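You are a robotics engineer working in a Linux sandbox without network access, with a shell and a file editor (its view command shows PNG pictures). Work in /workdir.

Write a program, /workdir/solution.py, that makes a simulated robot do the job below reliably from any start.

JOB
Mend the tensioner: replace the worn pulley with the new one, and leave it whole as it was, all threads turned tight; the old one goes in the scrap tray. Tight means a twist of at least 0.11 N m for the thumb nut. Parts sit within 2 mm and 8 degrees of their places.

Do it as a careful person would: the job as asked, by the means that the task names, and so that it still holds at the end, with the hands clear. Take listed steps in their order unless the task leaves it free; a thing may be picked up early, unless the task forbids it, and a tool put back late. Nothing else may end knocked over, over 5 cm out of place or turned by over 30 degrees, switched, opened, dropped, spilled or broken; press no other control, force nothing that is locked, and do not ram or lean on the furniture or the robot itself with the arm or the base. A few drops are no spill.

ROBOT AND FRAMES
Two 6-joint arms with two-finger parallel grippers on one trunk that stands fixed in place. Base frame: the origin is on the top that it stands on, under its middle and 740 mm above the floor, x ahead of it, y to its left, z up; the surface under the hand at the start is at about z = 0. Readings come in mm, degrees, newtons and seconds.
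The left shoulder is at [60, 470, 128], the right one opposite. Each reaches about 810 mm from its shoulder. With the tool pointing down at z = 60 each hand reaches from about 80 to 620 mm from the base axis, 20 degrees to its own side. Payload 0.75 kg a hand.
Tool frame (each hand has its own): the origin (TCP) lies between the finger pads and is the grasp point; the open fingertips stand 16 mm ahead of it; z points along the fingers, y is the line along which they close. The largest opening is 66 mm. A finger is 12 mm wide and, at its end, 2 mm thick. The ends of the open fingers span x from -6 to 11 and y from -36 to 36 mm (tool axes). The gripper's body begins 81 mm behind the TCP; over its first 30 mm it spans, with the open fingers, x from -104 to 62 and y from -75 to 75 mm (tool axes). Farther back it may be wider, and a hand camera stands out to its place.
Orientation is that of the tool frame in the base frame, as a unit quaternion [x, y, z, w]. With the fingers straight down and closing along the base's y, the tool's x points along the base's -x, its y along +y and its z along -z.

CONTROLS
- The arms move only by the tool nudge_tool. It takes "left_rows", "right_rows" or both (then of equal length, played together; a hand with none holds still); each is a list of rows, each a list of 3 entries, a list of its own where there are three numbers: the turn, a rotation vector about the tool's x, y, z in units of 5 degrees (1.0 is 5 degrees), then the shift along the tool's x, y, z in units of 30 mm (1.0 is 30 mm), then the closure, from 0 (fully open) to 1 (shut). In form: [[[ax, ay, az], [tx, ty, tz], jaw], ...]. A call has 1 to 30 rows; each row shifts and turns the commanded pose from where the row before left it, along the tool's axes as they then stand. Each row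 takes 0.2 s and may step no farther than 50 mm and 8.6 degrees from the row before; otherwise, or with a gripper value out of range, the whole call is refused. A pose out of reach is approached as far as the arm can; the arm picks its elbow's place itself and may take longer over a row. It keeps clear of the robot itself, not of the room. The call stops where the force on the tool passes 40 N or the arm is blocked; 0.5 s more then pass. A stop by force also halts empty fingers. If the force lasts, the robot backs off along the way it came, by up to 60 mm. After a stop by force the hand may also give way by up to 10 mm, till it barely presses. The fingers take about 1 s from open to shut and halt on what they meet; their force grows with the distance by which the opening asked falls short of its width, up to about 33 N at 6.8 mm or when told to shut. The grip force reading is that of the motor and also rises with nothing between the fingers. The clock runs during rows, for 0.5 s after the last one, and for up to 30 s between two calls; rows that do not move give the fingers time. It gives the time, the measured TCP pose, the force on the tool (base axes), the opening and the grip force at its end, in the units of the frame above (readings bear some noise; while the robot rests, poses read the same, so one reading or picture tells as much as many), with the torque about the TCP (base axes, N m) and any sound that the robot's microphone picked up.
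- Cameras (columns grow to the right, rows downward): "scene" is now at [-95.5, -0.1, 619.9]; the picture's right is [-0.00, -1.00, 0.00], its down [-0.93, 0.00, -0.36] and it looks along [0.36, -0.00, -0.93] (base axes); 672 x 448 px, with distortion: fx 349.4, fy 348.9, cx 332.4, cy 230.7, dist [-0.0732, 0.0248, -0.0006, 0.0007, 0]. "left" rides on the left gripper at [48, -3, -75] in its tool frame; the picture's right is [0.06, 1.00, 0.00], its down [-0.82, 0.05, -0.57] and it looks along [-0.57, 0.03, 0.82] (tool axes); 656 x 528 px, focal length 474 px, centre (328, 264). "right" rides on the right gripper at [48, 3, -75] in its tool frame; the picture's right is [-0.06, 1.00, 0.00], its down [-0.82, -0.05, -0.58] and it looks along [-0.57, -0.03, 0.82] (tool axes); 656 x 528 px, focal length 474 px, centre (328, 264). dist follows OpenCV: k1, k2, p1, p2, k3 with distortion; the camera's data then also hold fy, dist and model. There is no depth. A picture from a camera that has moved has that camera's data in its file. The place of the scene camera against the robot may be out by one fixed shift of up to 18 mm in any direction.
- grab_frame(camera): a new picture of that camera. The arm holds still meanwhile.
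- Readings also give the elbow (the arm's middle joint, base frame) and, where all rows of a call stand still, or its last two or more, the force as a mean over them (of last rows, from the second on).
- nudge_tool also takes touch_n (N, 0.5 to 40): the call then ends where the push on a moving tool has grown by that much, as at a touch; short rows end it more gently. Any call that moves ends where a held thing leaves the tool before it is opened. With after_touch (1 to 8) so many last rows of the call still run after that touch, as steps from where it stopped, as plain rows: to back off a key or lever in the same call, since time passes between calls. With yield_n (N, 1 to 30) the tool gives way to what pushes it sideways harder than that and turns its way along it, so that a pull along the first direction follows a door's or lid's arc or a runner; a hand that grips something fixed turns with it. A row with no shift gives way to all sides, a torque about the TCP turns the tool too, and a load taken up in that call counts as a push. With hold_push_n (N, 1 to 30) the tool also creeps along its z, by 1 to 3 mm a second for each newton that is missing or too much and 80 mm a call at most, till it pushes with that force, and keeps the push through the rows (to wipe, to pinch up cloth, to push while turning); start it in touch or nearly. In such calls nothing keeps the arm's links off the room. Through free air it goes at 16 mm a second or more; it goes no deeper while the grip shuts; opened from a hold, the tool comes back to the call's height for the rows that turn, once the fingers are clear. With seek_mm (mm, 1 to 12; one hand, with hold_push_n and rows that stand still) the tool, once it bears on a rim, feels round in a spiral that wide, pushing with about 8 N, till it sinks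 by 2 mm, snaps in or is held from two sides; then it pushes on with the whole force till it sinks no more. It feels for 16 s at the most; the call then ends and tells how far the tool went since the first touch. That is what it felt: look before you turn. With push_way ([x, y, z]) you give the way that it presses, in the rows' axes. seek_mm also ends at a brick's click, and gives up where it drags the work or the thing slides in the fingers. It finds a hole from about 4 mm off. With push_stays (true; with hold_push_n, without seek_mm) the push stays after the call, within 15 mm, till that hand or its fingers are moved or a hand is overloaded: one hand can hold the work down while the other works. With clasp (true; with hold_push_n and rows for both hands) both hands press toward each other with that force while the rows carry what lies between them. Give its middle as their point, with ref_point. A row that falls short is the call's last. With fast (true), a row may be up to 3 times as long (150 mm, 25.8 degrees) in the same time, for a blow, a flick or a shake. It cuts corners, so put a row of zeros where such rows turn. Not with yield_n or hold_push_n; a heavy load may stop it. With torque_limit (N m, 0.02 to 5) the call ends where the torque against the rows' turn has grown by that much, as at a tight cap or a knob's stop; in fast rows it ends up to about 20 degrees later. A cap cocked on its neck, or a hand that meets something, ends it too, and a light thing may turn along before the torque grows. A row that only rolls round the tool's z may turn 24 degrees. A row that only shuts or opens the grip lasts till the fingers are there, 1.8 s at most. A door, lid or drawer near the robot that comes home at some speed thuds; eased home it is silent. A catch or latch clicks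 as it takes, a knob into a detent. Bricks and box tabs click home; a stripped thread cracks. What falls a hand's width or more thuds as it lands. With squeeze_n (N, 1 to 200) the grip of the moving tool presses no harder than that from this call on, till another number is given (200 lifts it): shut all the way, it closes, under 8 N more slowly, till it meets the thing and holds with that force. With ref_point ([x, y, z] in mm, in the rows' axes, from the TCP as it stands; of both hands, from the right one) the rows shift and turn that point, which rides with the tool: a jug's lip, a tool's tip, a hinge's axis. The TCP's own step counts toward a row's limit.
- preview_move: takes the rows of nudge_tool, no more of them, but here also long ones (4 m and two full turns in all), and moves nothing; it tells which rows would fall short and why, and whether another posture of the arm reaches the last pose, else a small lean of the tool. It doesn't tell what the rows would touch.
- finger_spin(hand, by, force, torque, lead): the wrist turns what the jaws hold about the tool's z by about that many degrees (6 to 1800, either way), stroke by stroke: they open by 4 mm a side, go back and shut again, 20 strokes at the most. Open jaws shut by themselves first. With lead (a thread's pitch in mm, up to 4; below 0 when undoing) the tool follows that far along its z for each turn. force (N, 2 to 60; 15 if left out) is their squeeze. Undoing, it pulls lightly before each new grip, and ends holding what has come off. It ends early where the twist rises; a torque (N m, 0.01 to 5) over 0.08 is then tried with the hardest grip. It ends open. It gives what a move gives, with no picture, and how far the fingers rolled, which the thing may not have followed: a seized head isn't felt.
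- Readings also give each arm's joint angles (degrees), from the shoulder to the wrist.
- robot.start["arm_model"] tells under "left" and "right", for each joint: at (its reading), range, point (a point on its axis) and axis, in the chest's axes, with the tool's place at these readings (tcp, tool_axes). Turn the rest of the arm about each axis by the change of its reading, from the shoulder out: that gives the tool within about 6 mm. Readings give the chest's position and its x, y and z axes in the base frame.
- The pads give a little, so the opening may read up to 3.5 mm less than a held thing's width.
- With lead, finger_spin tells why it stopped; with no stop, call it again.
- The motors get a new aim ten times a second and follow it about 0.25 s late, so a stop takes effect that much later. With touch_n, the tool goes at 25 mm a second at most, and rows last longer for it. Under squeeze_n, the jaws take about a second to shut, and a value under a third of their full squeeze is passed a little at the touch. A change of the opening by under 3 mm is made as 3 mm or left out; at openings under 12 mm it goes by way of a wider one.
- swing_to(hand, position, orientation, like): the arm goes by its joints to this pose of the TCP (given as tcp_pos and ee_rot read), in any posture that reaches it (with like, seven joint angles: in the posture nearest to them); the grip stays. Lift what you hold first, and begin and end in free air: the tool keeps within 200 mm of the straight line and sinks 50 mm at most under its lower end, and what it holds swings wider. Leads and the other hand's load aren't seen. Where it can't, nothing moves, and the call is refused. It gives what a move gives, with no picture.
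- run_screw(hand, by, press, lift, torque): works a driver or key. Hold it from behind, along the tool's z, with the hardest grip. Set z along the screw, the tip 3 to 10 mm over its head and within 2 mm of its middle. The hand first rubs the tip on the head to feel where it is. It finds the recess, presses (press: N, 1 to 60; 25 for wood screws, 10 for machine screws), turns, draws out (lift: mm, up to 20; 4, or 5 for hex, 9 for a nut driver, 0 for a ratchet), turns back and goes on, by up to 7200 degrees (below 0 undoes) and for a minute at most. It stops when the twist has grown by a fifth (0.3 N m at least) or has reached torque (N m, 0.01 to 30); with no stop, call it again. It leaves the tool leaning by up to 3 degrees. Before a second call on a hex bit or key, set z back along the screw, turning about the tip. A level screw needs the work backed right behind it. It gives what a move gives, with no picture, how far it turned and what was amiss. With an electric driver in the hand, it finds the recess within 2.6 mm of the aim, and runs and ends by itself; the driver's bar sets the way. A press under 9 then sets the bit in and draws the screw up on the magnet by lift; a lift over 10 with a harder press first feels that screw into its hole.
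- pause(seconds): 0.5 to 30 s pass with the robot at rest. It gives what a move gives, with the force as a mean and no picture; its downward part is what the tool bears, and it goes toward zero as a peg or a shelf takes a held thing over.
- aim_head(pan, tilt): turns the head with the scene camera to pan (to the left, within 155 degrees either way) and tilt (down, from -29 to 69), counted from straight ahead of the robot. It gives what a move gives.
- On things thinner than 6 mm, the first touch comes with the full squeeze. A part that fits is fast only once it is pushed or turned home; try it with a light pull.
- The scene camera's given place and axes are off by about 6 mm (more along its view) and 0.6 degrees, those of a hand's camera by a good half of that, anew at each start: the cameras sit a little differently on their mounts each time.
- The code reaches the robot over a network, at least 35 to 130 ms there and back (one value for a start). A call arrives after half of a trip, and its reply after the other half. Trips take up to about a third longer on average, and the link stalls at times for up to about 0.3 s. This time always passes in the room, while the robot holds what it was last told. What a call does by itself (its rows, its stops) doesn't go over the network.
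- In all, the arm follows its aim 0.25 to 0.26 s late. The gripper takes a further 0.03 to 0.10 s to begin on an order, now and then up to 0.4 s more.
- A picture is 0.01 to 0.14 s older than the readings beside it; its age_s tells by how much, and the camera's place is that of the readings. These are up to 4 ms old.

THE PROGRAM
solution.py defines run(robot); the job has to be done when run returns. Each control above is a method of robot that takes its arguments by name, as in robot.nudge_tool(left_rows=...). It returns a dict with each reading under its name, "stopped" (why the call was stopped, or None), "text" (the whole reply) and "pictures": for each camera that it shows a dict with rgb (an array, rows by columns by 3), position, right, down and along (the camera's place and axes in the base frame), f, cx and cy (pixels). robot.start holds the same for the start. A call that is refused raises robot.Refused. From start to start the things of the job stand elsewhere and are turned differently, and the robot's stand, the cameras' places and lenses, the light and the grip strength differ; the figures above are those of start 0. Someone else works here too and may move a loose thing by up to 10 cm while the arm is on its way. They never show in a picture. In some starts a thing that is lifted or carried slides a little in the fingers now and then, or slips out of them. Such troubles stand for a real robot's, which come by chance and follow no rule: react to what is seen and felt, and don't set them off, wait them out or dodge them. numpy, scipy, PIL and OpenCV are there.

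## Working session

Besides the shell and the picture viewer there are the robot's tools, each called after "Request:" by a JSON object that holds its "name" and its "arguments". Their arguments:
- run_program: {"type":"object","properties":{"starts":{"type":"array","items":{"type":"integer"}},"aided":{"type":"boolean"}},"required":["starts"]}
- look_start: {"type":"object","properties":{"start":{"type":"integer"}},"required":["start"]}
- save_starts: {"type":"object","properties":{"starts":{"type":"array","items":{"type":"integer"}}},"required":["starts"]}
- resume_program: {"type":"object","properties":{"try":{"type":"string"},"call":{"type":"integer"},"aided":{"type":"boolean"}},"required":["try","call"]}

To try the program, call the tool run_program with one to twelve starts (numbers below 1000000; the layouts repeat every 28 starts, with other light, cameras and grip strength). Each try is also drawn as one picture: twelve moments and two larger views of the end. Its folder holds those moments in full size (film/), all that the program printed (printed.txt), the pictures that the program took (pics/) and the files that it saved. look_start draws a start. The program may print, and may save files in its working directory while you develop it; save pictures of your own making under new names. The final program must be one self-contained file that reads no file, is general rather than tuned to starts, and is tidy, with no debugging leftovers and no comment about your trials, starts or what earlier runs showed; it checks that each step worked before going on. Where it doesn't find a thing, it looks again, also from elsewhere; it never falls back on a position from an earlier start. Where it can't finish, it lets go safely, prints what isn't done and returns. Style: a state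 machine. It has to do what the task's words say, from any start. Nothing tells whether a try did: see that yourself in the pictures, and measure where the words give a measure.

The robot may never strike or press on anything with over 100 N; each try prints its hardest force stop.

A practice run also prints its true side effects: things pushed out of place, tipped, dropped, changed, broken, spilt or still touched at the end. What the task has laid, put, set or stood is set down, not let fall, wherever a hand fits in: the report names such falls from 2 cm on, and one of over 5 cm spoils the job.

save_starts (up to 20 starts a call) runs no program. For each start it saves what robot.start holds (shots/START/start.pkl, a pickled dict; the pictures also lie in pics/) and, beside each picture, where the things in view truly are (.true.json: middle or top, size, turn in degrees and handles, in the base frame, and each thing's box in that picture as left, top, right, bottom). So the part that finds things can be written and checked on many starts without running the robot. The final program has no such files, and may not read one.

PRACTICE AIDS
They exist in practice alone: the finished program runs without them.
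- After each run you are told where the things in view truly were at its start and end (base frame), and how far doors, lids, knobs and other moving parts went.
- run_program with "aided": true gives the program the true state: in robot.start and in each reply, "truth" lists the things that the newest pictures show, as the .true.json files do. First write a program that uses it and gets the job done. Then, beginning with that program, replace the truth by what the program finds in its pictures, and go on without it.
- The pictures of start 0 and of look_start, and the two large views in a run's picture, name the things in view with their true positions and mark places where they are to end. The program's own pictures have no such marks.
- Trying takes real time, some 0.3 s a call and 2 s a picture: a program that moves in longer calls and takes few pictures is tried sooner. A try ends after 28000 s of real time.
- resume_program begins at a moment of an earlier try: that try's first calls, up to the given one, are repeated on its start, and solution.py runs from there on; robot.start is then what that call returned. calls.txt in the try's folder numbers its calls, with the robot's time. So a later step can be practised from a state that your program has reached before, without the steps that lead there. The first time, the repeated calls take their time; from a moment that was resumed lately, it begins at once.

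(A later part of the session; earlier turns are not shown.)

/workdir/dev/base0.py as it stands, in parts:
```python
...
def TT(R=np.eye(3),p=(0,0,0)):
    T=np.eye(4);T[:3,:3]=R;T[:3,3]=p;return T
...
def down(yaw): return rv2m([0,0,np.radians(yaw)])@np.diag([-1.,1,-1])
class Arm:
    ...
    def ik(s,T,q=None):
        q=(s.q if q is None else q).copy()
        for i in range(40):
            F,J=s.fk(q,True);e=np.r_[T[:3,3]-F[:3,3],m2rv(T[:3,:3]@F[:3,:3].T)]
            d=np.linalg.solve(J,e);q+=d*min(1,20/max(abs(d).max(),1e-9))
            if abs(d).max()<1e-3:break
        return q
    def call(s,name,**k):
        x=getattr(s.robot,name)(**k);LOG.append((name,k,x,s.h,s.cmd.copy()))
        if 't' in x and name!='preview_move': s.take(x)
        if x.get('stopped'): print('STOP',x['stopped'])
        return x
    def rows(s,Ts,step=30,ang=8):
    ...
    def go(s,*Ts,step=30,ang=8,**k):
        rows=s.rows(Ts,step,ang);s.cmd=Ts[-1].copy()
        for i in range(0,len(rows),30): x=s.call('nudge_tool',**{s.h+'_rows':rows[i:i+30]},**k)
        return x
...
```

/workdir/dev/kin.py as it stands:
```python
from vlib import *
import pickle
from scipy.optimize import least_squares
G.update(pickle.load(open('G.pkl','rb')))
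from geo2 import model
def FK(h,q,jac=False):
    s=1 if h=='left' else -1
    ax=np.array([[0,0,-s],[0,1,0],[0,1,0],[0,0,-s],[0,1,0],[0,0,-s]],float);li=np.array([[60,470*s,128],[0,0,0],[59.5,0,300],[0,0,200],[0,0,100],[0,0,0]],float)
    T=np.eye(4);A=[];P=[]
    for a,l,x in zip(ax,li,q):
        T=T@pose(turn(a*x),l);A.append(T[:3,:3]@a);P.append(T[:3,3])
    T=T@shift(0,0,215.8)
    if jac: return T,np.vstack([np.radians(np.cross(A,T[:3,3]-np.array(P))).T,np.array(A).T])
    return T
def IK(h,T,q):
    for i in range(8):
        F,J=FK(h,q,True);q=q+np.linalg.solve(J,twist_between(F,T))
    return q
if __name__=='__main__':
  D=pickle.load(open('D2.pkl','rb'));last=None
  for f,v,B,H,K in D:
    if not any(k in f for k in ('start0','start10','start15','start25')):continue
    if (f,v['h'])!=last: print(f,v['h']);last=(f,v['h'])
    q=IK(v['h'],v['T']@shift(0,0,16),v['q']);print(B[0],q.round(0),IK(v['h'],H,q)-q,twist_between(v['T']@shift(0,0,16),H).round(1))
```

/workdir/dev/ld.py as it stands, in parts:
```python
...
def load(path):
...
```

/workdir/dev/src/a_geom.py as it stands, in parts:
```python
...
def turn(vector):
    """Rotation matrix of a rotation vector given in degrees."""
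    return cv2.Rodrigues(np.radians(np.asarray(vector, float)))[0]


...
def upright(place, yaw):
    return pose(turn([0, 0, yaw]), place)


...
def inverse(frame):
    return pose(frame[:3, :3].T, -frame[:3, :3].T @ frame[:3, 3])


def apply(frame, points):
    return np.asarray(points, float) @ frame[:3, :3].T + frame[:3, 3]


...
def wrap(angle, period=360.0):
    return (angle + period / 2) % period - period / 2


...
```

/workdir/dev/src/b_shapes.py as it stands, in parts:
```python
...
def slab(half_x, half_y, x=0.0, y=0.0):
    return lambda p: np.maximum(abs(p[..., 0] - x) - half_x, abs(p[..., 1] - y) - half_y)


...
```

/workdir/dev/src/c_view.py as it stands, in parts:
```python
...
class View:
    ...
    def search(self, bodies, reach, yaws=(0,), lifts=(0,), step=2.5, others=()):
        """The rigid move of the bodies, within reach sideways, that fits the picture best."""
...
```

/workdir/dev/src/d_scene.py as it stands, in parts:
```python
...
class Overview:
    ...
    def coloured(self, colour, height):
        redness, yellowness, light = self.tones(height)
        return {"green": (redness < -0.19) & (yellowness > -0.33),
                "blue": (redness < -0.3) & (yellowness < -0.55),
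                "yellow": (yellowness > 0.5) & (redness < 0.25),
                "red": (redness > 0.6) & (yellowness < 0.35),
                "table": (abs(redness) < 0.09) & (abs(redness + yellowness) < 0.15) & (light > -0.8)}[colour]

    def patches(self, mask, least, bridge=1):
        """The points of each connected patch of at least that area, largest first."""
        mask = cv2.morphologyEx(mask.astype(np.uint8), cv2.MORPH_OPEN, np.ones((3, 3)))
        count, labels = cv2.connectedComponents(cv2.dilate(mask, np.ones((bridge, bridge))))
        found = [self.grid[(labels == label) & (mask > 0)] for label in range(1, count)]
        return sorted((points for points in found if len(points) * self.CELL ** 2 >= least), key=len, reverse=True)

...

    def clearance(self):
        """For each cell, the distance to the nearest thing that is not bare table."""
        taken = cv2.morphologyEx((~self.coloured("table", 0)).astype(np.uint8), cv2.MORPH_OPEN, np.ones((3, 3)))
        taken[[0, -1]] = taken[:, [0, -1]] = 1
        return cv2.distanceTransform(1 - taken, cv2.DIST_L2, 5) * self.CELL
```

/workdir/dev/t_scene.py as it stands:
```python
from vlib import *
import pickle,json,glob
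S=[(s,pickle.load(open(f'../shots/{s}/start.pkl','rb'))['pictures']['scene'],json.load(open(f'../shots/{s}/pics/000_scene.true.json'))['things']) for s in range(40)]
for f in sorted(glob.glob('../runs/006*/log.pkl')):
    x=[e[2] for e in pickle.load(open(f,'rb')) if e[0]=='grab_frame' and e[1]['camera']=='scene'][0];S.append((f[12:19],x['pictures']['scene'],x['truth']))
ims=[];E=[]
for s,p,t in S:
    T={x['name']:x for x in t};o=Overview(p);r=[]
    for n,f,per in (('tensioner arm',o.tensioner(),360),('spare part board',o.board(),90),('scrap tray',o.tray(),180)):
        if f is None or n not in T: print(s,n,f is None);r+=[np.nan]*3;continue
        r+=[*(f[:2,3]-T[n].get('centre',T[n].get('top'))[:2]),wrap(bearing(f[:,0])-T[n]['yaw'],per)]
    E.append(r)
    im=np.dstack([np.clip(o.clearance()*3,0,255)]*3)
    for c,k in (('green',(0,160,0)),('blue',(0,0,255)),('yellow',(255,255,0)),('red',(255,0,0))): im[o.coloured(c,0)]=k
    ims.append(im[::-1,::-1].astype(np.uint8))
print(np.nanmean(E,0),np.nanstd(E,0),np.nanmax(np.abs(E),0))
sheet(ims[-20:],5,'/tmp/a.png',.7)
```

View /tmp/a.png

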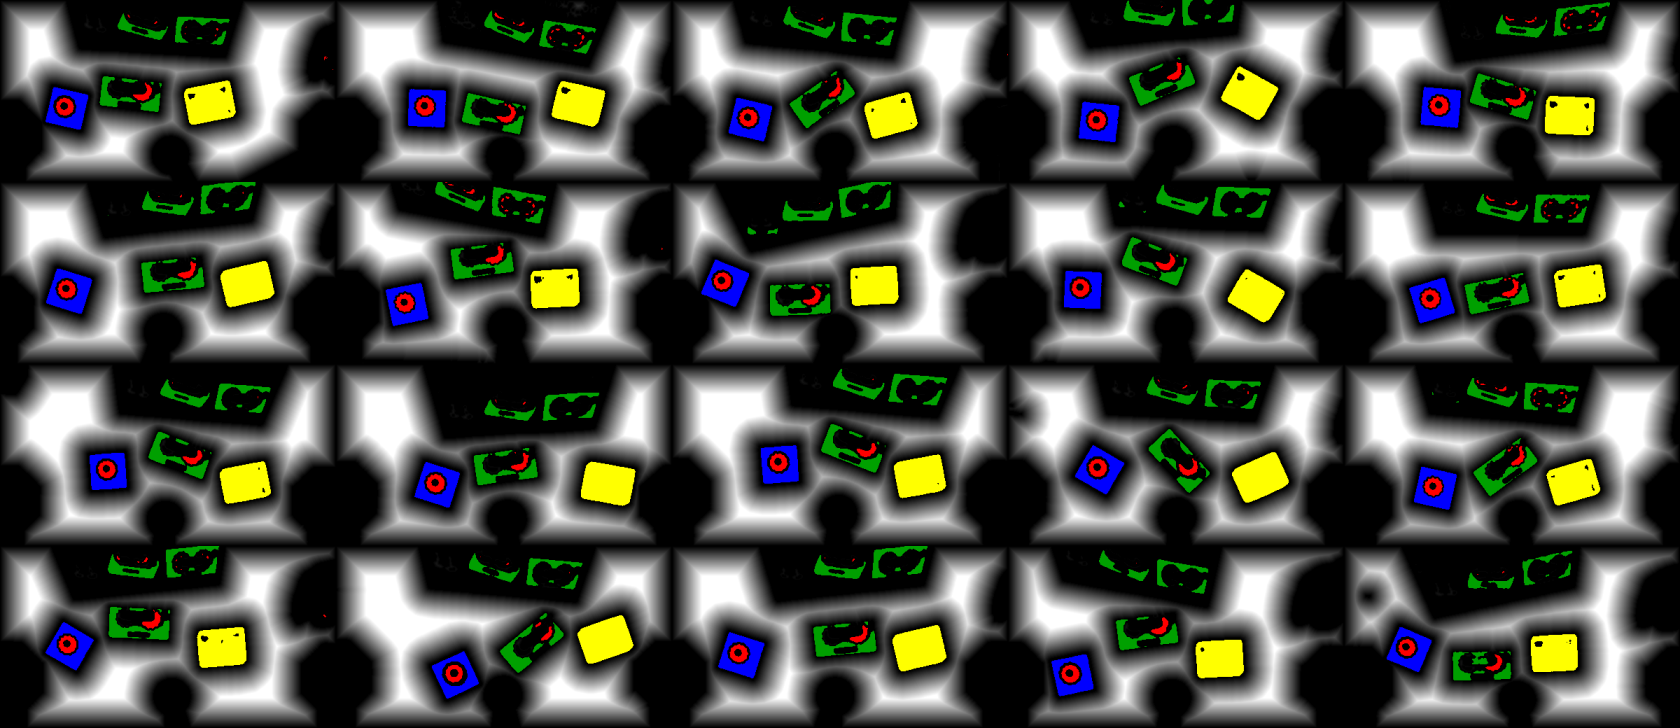

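```bash
cd /workdir/dev; for b in 9 13 17; do sed -i -E "s/0.2 \* long \* short, [0-9]+\)/0.2 * long * short, $b)/" src/d_scene.py; echo $b; python3 t_scene.py; done; sed -i -E "s/0.2 \* long \* short, [0-9]+\)/0.2 * long * short, 15)/" src/d_scene.py
```

```text
9
1 tensioner arm True
7 tensioner arm True
11 tensioner arm True
15 tensioner arm True
25 tensioner arm True
25 spare part board False
29 tensioner arm True
start15 tensioner arm True
start25 tensioner arm True
start7/ tensioner arm True
[-0.68  1.99 -0.25 -1.1  -0.48 -0.11 -1.74 -0.1  -0.15] [10.62  9.7   0.64 10.43 11.08  0.42 10.29 10.38  0.57] [24.75 17.28  1.35 23.76 27.86  1.2  25.86 18.31  1.24]
13
1 tensioner arm True
7 tensioner arm True
25 spare part board False
start7/ tensioner arm True
[-0.61  1.22 -0.18 -1.1  -0.48 -0.11 -1.74 -0.1  -0.15] [10.35  9.44  0.62 10.43 11.08  0.42 10.29 10.38  0.57] [24.75 17.28  1.38 23.76 27.86  1.2  25.86 18.31  1.24]
17
25 spare part board False
[-0.89  0.5  -0.19 -1.1  -0.48 -0.11 -1.74 -0.1  -0.15] [10.13 10.03  0.61 10.43 11.08  0.42 10.29 10.38  0.57] [24.75 19.    1.38 23.76 27.86  1.2  25.86 18.31  1.24]
```

```bash
cd /workdir/dev; python3 - <<'E'
s=open('src/d_scene.py').read()
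a=s.index('    def patches(');b=s.index('    def clearance(')
s=s[:a]+'''    def rectangle(self, colour, height, long, short):
        """Pose of the rectangle of that colour and size that has table around it, or None."""
        mask = cv2.morphologyEx(self.coloured(colour, height).astype(np.uint8), cv2.MORPH_OPEN, np.ones((3, 3)))
        evidence = mask.astype(np.float32) - self.coloured("table", height)
        offsets = np.dstack([*(np.indices((111, 111)) - 55) * self.CELL, np.zeros((111, 111))])
        outline, best = slab(long / 2, short / 2), (0.85, None)
        for yaw in range(0, 180, 6):
            distance = outline(offsets @ turn([0, 0, yaw]))
            inside, border = distance < 0, (distance > 4) & (distance < 14)
            scores = cv2.filter2D(evidence, -1, inside / inside.sum() - border / border.sum())
            if scores.max() > best[0]:
                best = (scores.max(), upright((*self.grid.reshape(-1, 2)[scores.argmax()], 0), yaw))
        if best[1] is None:
            return None
        points = self.within(best[1], mask > 0, long / 2 + 14, short / 2 + 14)
        if len(points) * self.CELL ** 2 < 0.15 * long * short:
            return None
        middle, _, yaw = cv2.minAreaRect(points[:, :2].astype(np.float32))
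        return best[1] @ upright((*middle, 0), np.clip(wrap(yaw, 90), -6, 6))

    def within(self, frame, mask, half_x, half_y):
        """The masked cells near the frame's origin, in its axes."""
        local = apply(inverse(frame), np.c_[self.grid[mask], np.zeros(mask.sum())])
        return local[slab(half_x, half_y)(local) < 0]

    def tensioner(self):
        """Its pose, with x toward the red pulley."""
        frame = self.rectangle("green", 16, 170, 84)
        if frame is None:
            return None
        red = self.within(frame, self.coloured("red", 46), 80, 40)
        return frame @ upright((0, 0, 0), 180 * (red[:, 0].mean() < 0)) if len(red) > 40 else None

    def board(self):
        return self.rectangle("blue", 6, 110, 110)

    def tray(self):
        return self.rectangle("yellow", 16, 130, 100)

'''+s[b:]
open('src/d_scene.py','w').write(s)
E
time python3 t_scene.py
```

```text
25 spare part board False
[-0.89  0.5  -0.19 -1.1  -0.48 -0.11 -1.74 -0.1  -0.15] [10.13 10.03  0.61 10.43 11.08  0.42 10.29 10.38  0.57] [24.75 19.    1.38 23.76 27.86  1.2  25.86 18.31  1.24]
real	0m35.483s
user	0m34.856s
sys	0m1.538s
```

```bash
cd /workdir/dev; cat > e6.py <<'E'

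def run(robot):
    a=Arm(robot,'left')
    a.cmd=TT(down(0),a.T[:3,3])
    a.go(TT(down(-60),[200,250,150]))
    x=robot.preview_move(left_rows=[[[0,0,0],[0,0,0],0]]);print(x.keys(),x['text'])
    x=robot.preview_move(left_rows=[[[0,0,0],[-30,0,0],0]]);print(x['text'])
    def show(n): print(n,'t',a.r['t'],'p',a.T[:3,3],'q-aim',a.q-a.ik(a.cmd))
    def sw(T):
        try:
            q=a.ik(T);x=a.call('swing_to',hand='left',position=T[:3,3].tolist(),orientation=Rot.from_matrix(T[:3,:3]).as_quat().tolist(),like=np.insert(q,2,0).tolist());a.cmd=T.copy();show('swing');return x
        except robot.Refused as e: print('ref',e)
    show('go')
    x=sw(TT(down(-70),[170,100,150]));print(x['text'],x['left_ee_rot'],x['left_tcp_pos'],x['left_joint angles'])
    for d in ([0,0,0],[2,0,0],[2,2,0],[2,2,-10],[2,2,-20],[2,2,-22],[2,2,0],[2,2,30]):
        sw(TT(down(-70),np.array([170,100,150])+d))
    a.go(a.cmd);show('zero row')
    a.go(TT(down(-70),[170,100,150]));show('go')
    for k in (dict(by=-200,lead=-1),dict(by=200,lead=1,torque=.2)):
        x=a.call('finger_spin',hand='left',**k);print(x['text']);show('spin');print(a.q)
        a.go(a.cmd);show('zero row')
    sw(TT(down(-70),[170,100,180]))
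E
cat base0.py e6.py > ../solution.py
```

```text
(no output)
```

Request:
{"name": "run_program", "arguments": {"starts": [0], "aided": true}}

```text
start 0: the program ran to its end; ended at 26 s after 19 calls; force stops 0; side effects: none; picture: runs/009_start0/film.png
truly, at the start (base frame, mm): tensioner arm middle [174.0, 110.0, 33.0], turned -97.0 degrees; pulley middle [138.0, 294.0, 21.0], turned -103.0 degrees; pulley middle [170.0, 76.0, 45.0], turned -97.0 degrees; cage side plate middle [174.0, 110.0, 55.0], turned -97.0 degrees; thumb nut middle [178.0, 144.0, 64.0], turned -97.0 degrees; thumb nut middle [170.0, 76.0, 64.0], turned -97.0 degrees; worn pulley middle [178.0, 144.0, 45.0], turned -97.0 degrees; scrap tray top [150.0, -110.0, 4.0], turned -79.0 degrees; orange t-shirt middle [303.0, -500.0, 30.0], its own corners (two of the hem, then the upper outer ends) [[226.0, -479.0, 2.0], [292.0, -529.0, 5.0], [291.0, -586.0, 1.0], [248.0, -411.0, 1.0]], the middle of its top edge [402.0, -525.0, 9.0], 18% lying open; spare part board middle [138.0, 294.0, 12.0], turned -103.0 degrees
truly, at the end (base frame, mm): tensioner arm middle [174.0, 110.0, 33.0], turned -97.0 degrees; pulley middle [138.0, 294.0, 21.0], turned -103.0 degrees; pulley middle [170.0, 76.0, 45.0], turned -97.0 degrees; cage side plate middle [174.0, 110.0, 55.0], turned -97.0 degrees; thumb nut middle [178.0, 144.0, 64.0], turned -97.0 degrees; thumb nut middle [170.0, 76.0, 64.0], turned -97.0 degrees; worn pulley middle [178.0, 144.0, 45.0], turned -97.0 degrees; scrap tray top [150.0, -110.0, 4.0], turned -79.0 degrees; orange t-shirt middle [303.0, -500.0, 30.0], its own corners (two of the hem, then the upper outer ends) [[226.0, -479.0, 2.0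], [292.0, -529.0, 5.0], [291.0, -586.0, 1.0], [248.0, -411.0, 1.0]], the middle of its top edge [402.0, -525.0, 9.0], 18% lying open; tensioner leaflet middle [390.0, 45.0, 133.0], turned -93.0 degrees; spare part board middle [138.0, 294.0, 12.0], turned -103.0 degrees; scrap tray middle [150.0, -110.0, 13.0], turned -79.0 degrees
  -0.05 -0.29  0.22]
swing t 10.4 p [170.9 102.2 161.1] q-aim [ 0.19  2.24  0.75 -0.07 -0.31  0.24]
zero row t 11.2 p [170.9 102.4 161.8] q-aim [ 0.18  2.18  0.69 -0.07 -0.19  0.23]
go t 12.2 p [171.1 100.2 146.2] q-aim [-0.14  0.86 -0.4  -0.04  0.59 -0.18]
STOP the jaws are shut, and hold nothing
t: 17.2
left_tcp_pos: [169.5, 99.9, 145.2]
left_ee_rot: [0.574, 0.819, 0.006, -0.008]
left_force: [0.8, -1.4, 0.9]
left_mean force: [0.38, -1.59, 1.17]
left_moment: [0.11, 0.08, 0.0]
left_opening: 0.0
left_gripper_force: 19.2
left_joint angles: [73.5, 7.6, 0.0, 96.4, 0.0, 77.1, 3.4]
left_elbow: [88.1, 374.9, 418.1]
right_tcp_pos: [395.4, -470.4, 204.0]
right_ee_rot: [0.001, 1.0, -0.002, -0.006]
right_force: [0.2, 0.1, 0.4]
right_mean force: [-0.11, 0.06, 0.43]
right_moment: [0.04, 0.11, -0.01]
right_opening: 66.1
right_gripper_force: 0.1
right_joint angles: [0.0, -3.9, 0.0, 99.2, -0.2, 85.4, 0.1]
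right_elbow: [99.0, -470.1, 431.0]
chest position: [0.1, -0.2, 128.1]
chest axes: [[1.0, 0.0, 0.0], [0.0, 1.0, 0.0], [0.0, 0.0, 1.0]]
head pan, tilt: [0.0, 68.8]
fingers rolled: 0.0
strokes: 0
stopped: the jaws are shut, and hold nothing
spin t 17.2 p [169.5  99.9 145.2] q-aim [ 0.06  0.94 -0.29  0.03  0.5   0.  ]
[73.51  7.65 96.34  0.03 77.2   3.4 ]
zero row t 18.8 p [169.6 100.  145.2] q-aim [ 0.08  0.87 -0.2  -0.04  0.39  0.04]
STOP the jaws are shut, and hold nothing
t: 23.9
left_tcp_pos: [169.4, 99.9, 145.2]
left_ee_rot: [0.574, 0.819, 0.006, -0.008]
left_force: [-0.2, -1.9, 2.6]
left_mean force: [0.48, -1.78, 1.39]
left_moment: [0.12, 0.12, 0.01]
left_opening: 0.0
left_gripper_force: 19.5
left_joint angles: [73.5, 7.6, 0.0, 96.4, 0.1, 77.1, 3.4]
left_elbow: [88.1, 374.9, 418.1]
right_tcp_pos: [395.4, -470.4, 204.0]
right_ee_rot: [0.001, 1.0, -0.002, -0.006]
right_force: [0.1, 0.2, 0.6]
right_mean force: [0.26, 0.12, 0.39]
right_moment: [0.04, 0.12, -0.01]
right_opening: 66.1
right_gripper_force: 0.0
right_joint angles: [0.0, -3.9, 0.0, 99.2, -0.2, 85.4, 0.1]
right_elbow: [99.0, -470.1, 431.0]
chest position: [0.1, -0.2, 128.1]
chest axes: [[1.0, 0.0, 0.0], [0.0, 1.0, 0.0], [0.0, 0.0, 1.0]]
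head pan, tilt: [0.0, 68.8]
fingers rolled: 0.0
strokes: 0
stopped: the jaws are shut, and hold nothing
spin t 23.9 p [169.4  99.9 145.2] q-aim [ 0.07  0.93 -0.29  0.03  0.5   0.02]
[73.52  7.65 96.35  0.03 77.2   3.41]
zero row t 25.4 p [169.5  99.9 145.2] q-aim [ 0.06  0.94 -0.29  0.03  0.5   0.  ]
swing t 26.3 p [169.5 100.8 162.2] q-aim [ 0.    1.87  1.01  0.06 -0.59  0.04]
```

```bash
cd /workdir; head -c 5000 runs/009_start0/printed.txt | grep -v -E '^(right_|chest|head)' | head -60
```

```text
dict_keys(['stopped', 'text', 'every row is in reach', 'truth', 'pictures']) every row is in reach
left hand would fall short: row 1 (row 1: the arm is stretched; short by 598.0 mm and 0.0 degrees; no clear posture reaches the last pose from here)
go t 2.6 p [200.9 253.8 153.8] q-aim [-0.3  -0.76 -0.07 -0.43  0.79  0.47]
swing t 4.0 p [170.3 103.9 146.3] q-aim [-0.19 -0.3   1.12 -0.04 -0.5   0.02]
t: 4.0
left_tcp_pos: [170.3, 103.9, 146.3]
left_ee_rot: [0.572, 0.82, 0.002, -0.002]
left_force: [-1.6, 7.9, -2.5]
left_moment: [-0.21, -0.12, -0.02]
left_opening: 66.1
left_gripper_force: 0.2
left_joint angles: [73.3, 6.4, 0.0, 97.8, -0.1, 76.1, 3.5]
left_elbow: [87.1, 381.0, 419.8]
swing t 4.7 p [170.2 103.  146. ] q-aim [-0.09 -0.08  0.9  -0.13 -0.42  0.14]
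swing t 5.5 p [170.3 102.5 145.5] q-aim [ 0.2  -0.07  0.99 -0.13 -0.52  0.34]
swing t 6.3 p [170.8 102.3 145.7] q-aim [ 0.22  0.33  0.41 -0.13 -0.35  0.37]
swing t 7.1 p [170.9 102.9 140.2] q-aim [ 0.08 -0.17  0.18  0.07  0.07  0.17]
swing t 7.9 p [170.6 102.7 130.1] q-aim [ 0.24  0.05 -0.08 -0.13  0.43  0.38]
swing t 8.7 p [170.8 102.  127.9] q-aim [ 0.24  0.19 -0.23 -0.13  0.44  0.39]
swing t 9.5 p [170.4 104.1 137.4] q-aim [ 0.16  1.28  0.8  -0.05 -0.29  0.22]
swing t 10.4 p [170.9 102.2 161.1] q-aim [ 0.19  2.24  0.75 -0.07 -0.31  0.24]
zero row t 11.2 p [170.9 102.4 161.8] q-aim [ 0.18  2.18  0.69 -0.07 -0.19  0.23]
go t 12.2 p [171.1 100.2 146.2] q-aim [-0.14  0.86 -0.4  -0.04  0.59 -0.18]
STOP the jaws are shut, and hold nothing
t: 17.2
left_tcp_pos: [169.5, 99.9, 145.2]
left_ee_rot: [0.574, 0.819, 0.006, -0.008]
left_force: [0.8, -1.4, 0.9]
left_mean force: [0.38, -1.59, 1.17]
left_moment: [0.11, 0.08, 0.0]
left_opening: 0.0
left_gripper_force: 19.2
left_joint angles: [73.5, 7.6, 0.0, 96.4, 0.0, 77.1, 3.4]
left_elbow: [88.1, 374.9, 418.1]
fingers rolled: 0.0
strokes: 0
stopped: the jaws are shut, and hold nothing
spin t 17.2 p [169.5  99.9 145.2] q-aim [ 0.06  0.94 -0.29  0.03  0.5   0.  ]
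[73.51  7.65 96.34  0.03 77.2   3.4 ]
zero row t 18.8 p [169.6 100.  145.2] q-aim [ 0.08  0.87 -0.2  -0.04  0.39  0.04]
STOP the jaws are shut, and hold nothing
t: 23.9
left_tcp_pos: [169.4, 99.9, 145.2]
left_ee_rot: [0.574, 0.819, 0.006, -0.008]
left_force: [-0.2, -1.9, 2.6]
left_mean force: [0.48, -1.78, 1.39]
left_moment: [0.12, 0.12, 0.01]
left_opening: 0.0
left_gripper_force: 19.5
left_joint angles: [73.5, 7.6, 0.0, 96.4, 0.1, 77.1, 3.4]
left_elbow: [88.1, 374.9, 418.1]
fingers rolled: 0.0
strokes: 0
stopped: the jaws are shut, and hold nothing
spin t 23.9 p [169.4  99.9 145.2] q-aim [ 0.07  0.93 -0.29  0.03  0.5   0.02]
[73.52  7.65 96.35  0.03 77.2   3.41]
zero row t 25.4 p [169.5  99.9 145.2] q-aim [ 0.06  0.94 -0.29  0.03  0.5   0.  ]
swing t 26.3 p [169.5 100.8 162.2] q-aim [ 0.    1.87  1.01  0.06 -0.59  0.04]
```

```bash
cd /workdir/dev; cat e4.py e5.py an6.py; python3 an6.py 2>&1 | tail -30
```

```text
def run(robot):
    a=Arm(robot,'left');a.cmd[:3,:3]=down(0);rng=np.random.default_rng(0)
    G=TT(down(-80),[150,20,150]);a.go(TT(down(0),[220,100,200]),G)
    q0=a.ik(G);band=np.array([.2,1.1,.35,.25,.3,.25])
    def rep(tag):
        T,J=a.fk(a.q,True);J=J*180/np.pi;tau=J[:3].T@np.array(a.r['left_force'])/1000+J[3:].T@np.array(a.r['left_moment'])
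        OUT.append((tag,a.ik(a.cmd)-q0,a.q-q0,a.qr-q0,tau,a.T[:3,3]-G[:3,3]))
    OUT=[]
    q=q0+band*np.array([0,-1,0,0,0,0]);a.go(a.fk(q));G2=a.cmd.copy()
    for i in range(12): a.go(*[G2]*5);rep('still')
    for n in (1,8):
      for i in range(25):
        Ts=[]
        for k in range(n):
            X=G2.copy();X[:3,3]+=rng.normal(0,.03,3);Ts.append(X)
        a.go(*Ts,*[X]*4);rep(f'tiny{n}')
    for i in range(12): a.jaw=.2*(i%2);a.go(*[a.cmd]*5);rep('jaw')
    for d in (1,-1):
      for i in range(30):
        q=q+d*np.array([.3,-.3,-.3,.3,.3,.3]);a.go(*[a.fk(q)]*5);rep('ramp')
    pickle.dump(OUT,open('out.pkl','wb'))
def run(robot):
    a=Arm(robot,'left');a.cmd[:3,:3]=down(0);rng=np.random.default_rng(0)
    G=TT(down(-100),[148,75,125]);a.go(TT(down(0),[220,100,200]),G)
    q=a.ik(G);q[1]-=1;a.go(a.fk(q));a.go(a.cmd);a.pic()
    for j,st in ((0,.025),(3,.05),(4,.05),(2,.04)):
        for d in (1,-1):
            for i in range(28):
                q[j]+=d*st;a.go(a.fk(q));a.pic()
    for i in range(8): a.jaw=[.2,0,.4,.5,.6,.3,.3,0][i];a.go(*[a.cmd]*3);a.pic()
    pickle.dump(LOG,open('log.pkl','wb'))
from kin import *
import glob
L=[e for e in pickle.load(open('../runs/005_start3/log.pkl','rb')) if e[0]=='nudge_tool']
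E=np.array([twist_between(e[4],pose(Rotation.from_quat(e[2]['left_ee_rot']).as_matrix(),e[2]['left_tcp_pos'])) for e in L])
R=E[-60:][1::2].reshape(6,5,6);print(R.mean(1),R.std(1,ddof=1))
O=pickle.load(open('../runs/007_start4/out.pkl','rb'));q0=IK('left',downward([150,20,134],-80),np.array([78,10,90,0,80,0.]))
E=np.array([twist_between(FK('left',q0+o[1]),FK('left',q0+o[2])) for o in O]);print(E[84:104].T.round(1));print(E[114:].T.round(1))
Traceback (most recent call last):
  File "/workdir/dev/an6.py", line 1, in <module>
    from kin import *
  File "/workdir/dev/kin.py", line 4, in <module>
    G.update(pickle.load(open('G.pkl','rb')))
    ^
NameError: name 'G' is not defined
```

```bash
cd /workdir/dev; cat > e7.py <<'E'

def run(robot):
    a=Arm(robot,'left')
    a.cmd=TT(down(0),a.T[:3,3])
    a.go(TT(down(-60),[200,250,150]))
    T=TT(down(-75),[160,0,140]);q=a.ik(T);a.call('swing_to',hand='left',position=T[:3,3].tolist(),orientation=Rot.from_matrix(T[:3,:3]).as_quat().tolist(),like=np.insert(q,2,0).tolist());a.cmd=T.copy()
    for z in (75,):
      for yaw in range(-240,91,15):
        Ts=[TT(down(yaw),[160-5*k,0,z]) for k in range(26)]
        x=robot.preview_move(left_rows=a.rows(Ts,1000,180))
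        t=x['text'];import re
        m=re.search(r'rows? (\d+)',t);print(z,yaw,160-5*(int(m.group(1))-1) if m else None,t[:200] if yaw%90==0 else '')
    for p in ([-40,150,18],[0,120,18],[60,320,18],[60,340,18],[200,450,18],[-40,300,18],[30,80,18]):
        y=np.degrees(np.arctan2(p[1]-470,p[0]-60));print(p,robot.preview_move(left_rows=a.rows([TT(down(y),[160,200,150]),TT(down(y),p)],1000,180))['text'])
E
cat base0.py e7.py > ../solution.py
cat > /tmp/a.py <<'E'
import json,numpy as np
for s in range(28):
    T={}
    for c in ('scene','left','right'):
        for x in json.load(open(f'/workdir/shots/{s}/pics/000_{c}.true.json'))['things']: T[x['name']]=x
    t=T['tensioner arm'];c=np.array(t['centre'][:2]);h=np.array([np.cos(np.radians(t['yaw'])),np.sin(np.radians(t['yaw']))]);A=c-34*h;B=c+34*h
    n=np.linalg.norm;L=T.get('tensioner leaflet');d=''
    if L: u=np.array([-np.sin(np.radians(L['yaw'])),np.cos(np.radians(L['yaw']))]);d=[round((np.array(L['centre'][:2])-p)@u-96) for p in (A,B)]
    print(s,c,t['yaw'],'pole',round(n(A)),round(n(B)),'L',round(n(A-[60,470])),round(n(B-[60,470])),'R',round(n(A-[60,-470])),round(n(B-[60,-470])),d)
E
python3 /tmp/a.py
```

```text
0 [174. 110.] -97.0 pole 229 186 L 347 409 R 625 557 
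1 [122.  33.] -101.0 pole 145 116 L 409 474 R 541 473 [177, 181]
2 [151.  34.] -55.0 pole 145 171 L 414 477 R 537 489 [162, 118]
3 [184.  30.] -69.0 pole 183 196 L 423 491 R 543 488 [127, 107]
4 [141.  35.] -106.0 pole 165 132 L 412 473 R 545 478 [104, 132]
5 [163. -25.] -84.0 pole 160 177 L 472 539 R 489 425 [129, 129]
6 [189.  71.] -82.0 pole 212 197 L 386 453 R 588 525 [113, 92]
7 [101. 101.] -89.0 pole 168 122 L 337 405 R 606 539 
8 [187.  55.] -111.0 pole 217 176 L 408 461 R 574 506 [94, 116]
9 [119.  49.] -78.0 pole 139 127 L 391 459 R 555 490 [179, 165]
10 [188. -42.] -111.0 pole 200 191 L 500 556 R 481 413 [100, 120]
11 [147.   7.] -81.0 pole 147 155 L 437 505 R 517 453 [95, 89]
12 [148.  62.] -81.0 pole 172 156 L 383 451 R 572 507 [117, 114]
13 [155.  -1.] -110.0 pole 169 147 L 452 510 R 512 445 [108, 143]
14 [187. -21.] -108.0 pole 198 184 L 479 536 R 501 433 [80, 103]
15 [158.  -5.] -137.0 pole 184 136 L 468 504 R 503 448 [102, 150]
16 [188.  29.] -72.0 pole 188 199 L 425 493 R 544 487 [109, 95]
17 [186.  70.] -91.0 pole 214 189 L 387 452 R 588 521 [101, 104]
18 [168.  61.] -106.0 pole 201 161 L 394 453 R 576 508 [90, 106]
19 [164.  37.] -114.0 pole 190 150 L 419 473 R 551 484 [102, 123]
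20 [141.  48.] -67.0 pole 150 155 L 397 463 R 553 496 [184, 145]
21 [158. -62.] -102.0 pole 168 178 L 510 573 R 454 386 [114, 115]
22 [209.  91.] -93.0 pole 245 215 L 377 438 R 614 547 [85, 95]
23 [148.  55.] -94.0 pole 175 147 L 392 457 R 566 498 [165, 159]
24 [181.  37.] -111.0 pole 205 169 L 423 477 R 555 488 [94, 122]
25 [147. -79.] -50.0 pole 136 199 L 527 585 R 422 381 
26 [140.  46.] -84.0 pole 158 144 L 398 465 R 555 489 [150, 154]
27 [154.  41.] -55.0 pole 151 174 L 408 471 R 544 496 [156, 127]
```

Request:
{"name": "run_program", "arguments": {"starts": [0], "aided": true}}

```text
start 0: the program ran to its end; ended at 6 s after 32 calls; force stops 0; side effects: none; picture: runs/010_start0/film.png
truly, at the start (base frame, mm): tensioner arm middle [174.0, 110.0, 33.0], turned -97.0 degrees; pulley middle [138.0, 294.0, 21.0], turned -103.0 degrees; pulley middle [170.0, 76.0, 45.0], turned -97.0 degrees; cage side plate middle [174.0, 110.0, 55.0], turned -97.0 degrees; thumb nut middle [178.0, 144.0, 64.0], turned -97.0 degrees; thumb nut middle [170.0, 76.0, 64.0], turned -97.0 degrees; worn pulley middle [178.0, 144.0, 45.0], turned -97.0 degrees; scrap tray top [150.0, -110.0, 4.0], turned -79.0 degrees; orange t-shirt middle [303.0, -500.0, 30.0], its own corners (two of the hem, then the upper outer ends) [[226.0, -479.0, 2.0], [292.0, -529.0, 5.0], [291.0, -586.0, 1.0], [248.0, -411.0, 1.0]], the middle of its top edge [402.0, -525.0, 9.0], 18% lying open; spare part board middle [138.0, 294.0, 12.0], turned -103.0 degrees
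truly, at the end (base frame, mm): tensioner arm middle [174.0, 110.0, 33.0], turned -97.0 degrees; pulley middle [138.0, 294.0, 21.0], turned -103.0 degrees; pulley middle [170.0, 76.0, 45.0], turned -97.0 degrees; cage side plate middle [174.0, 110.0, 55.0], turned -97.0 degrees; thumb nut middle [178.0, 144.0, 64.0], turned -97.0 degrees; thumb nut middle [170.0, 76.0, 64.0], turned -97.0 degrees; worn pulley middle [178.0, 144.0, 45.0], turned -97.0 degrees; scrap tray top [150.0, -110.0, 4.0], turned -79.0 degrees; scrap tray middle [150.0, -110.0, 13.0], turned -79.0 degrees; orange t-shirt middle [303.0, -500.0, 30.0], its own corners (two of the hem, then the upper outer ends) [[226.0, -479.0, 2.0], [292.0, -529.0, 5.0], [291.0, -586.0, 1.0], [248.0, -411.0, 1.0]], the middle of its top edge [402.0, -525.0, 9.0], 18% lying open; tensioner leaflet middle [390.0, 45.0, 133.0], turned -93.0 degrees; spare part board middle [138.0, 294.0, 12.0], turned -103.0 degrees
75 -240 75 
75 -225 60 
75 -210 55 
75 -195 95 
75 -180 95 left hand would fall short: row 14, 15, 16, 17, 18, 19, 20, 21, 22, 23, 24, 25, 26 (row 14: the arm would meet the robot's body; short by 7.0 mm and 0.0 degrees; no clear posture reaches the last pose
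75 -165 95 
75 -150 50 
75 -135 60 
75 -120 75 
75 -105 80 
75 -90 75 left hand would fall short: row 18, 19, 20, 21, 22, 23, 24, 25, 26 (row 18: the arm would meet the robot's body; short by 7.0 mm and 0.0 degrees; no clear posture reaches the last pose from here)
75 -75 80 
75 -60 75 
75 -45 60 
75 -30 45 
75 -15 55 
75 0 55 left hand would fall short: row 22, 23, 24, 25, 26 (row 22: the arm would meet the robot's body; short by 7.0 mm and 0.0 degrees; no clear posture reaches the last pose from here; it does with the too
75 15 50 
75 30 50 
75 45 60 
75 60 75 
75 75 80 
75 90 85 left hand would fall short: row 16, 17, 18, 19, 20, 21, 22, 23, 24, 25, 26 (row 16: joint 6 at its end (1 is at the shoulder); short by 6.0 mm and 1.0 degrees; no clear posture reaches the last pose f
[-40, 150, 18] every row is in reach
[0, 120, 18] left hand would fall short: row 2 (row 2: the arm would meet the robot's body; short by 25.0 mm and 0.0 degrees; no clear posture reaches the last pose from here; it does with the tool turned by [-12.0, -9.0, 0.0] degrees about the base axes)
[60, 320, 18] every row is in reach
[60, 340, 18] left hand would fall short: row 2 (row 2: the arm would meet the robot's body; short by 12.0 mm and 0.0 degrees; no clear posture reaches the last pose from here; it does with the tool turned by [11.0, 11.0, 0.0] degrees about the base axes)
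[200, 450, 18] every row is in reach
[-40, 300, 18] every row is in reach
[30, 80, 18] left hand would fall short: row 2 (row 2: the arm would meet the robot's body; short by 18.0 mm and 0.0 degrees; no clear posture reaches the last pose from here; it does with the tool turned by [1.0, 15.0, 0.0] degrees about the base axes)
```

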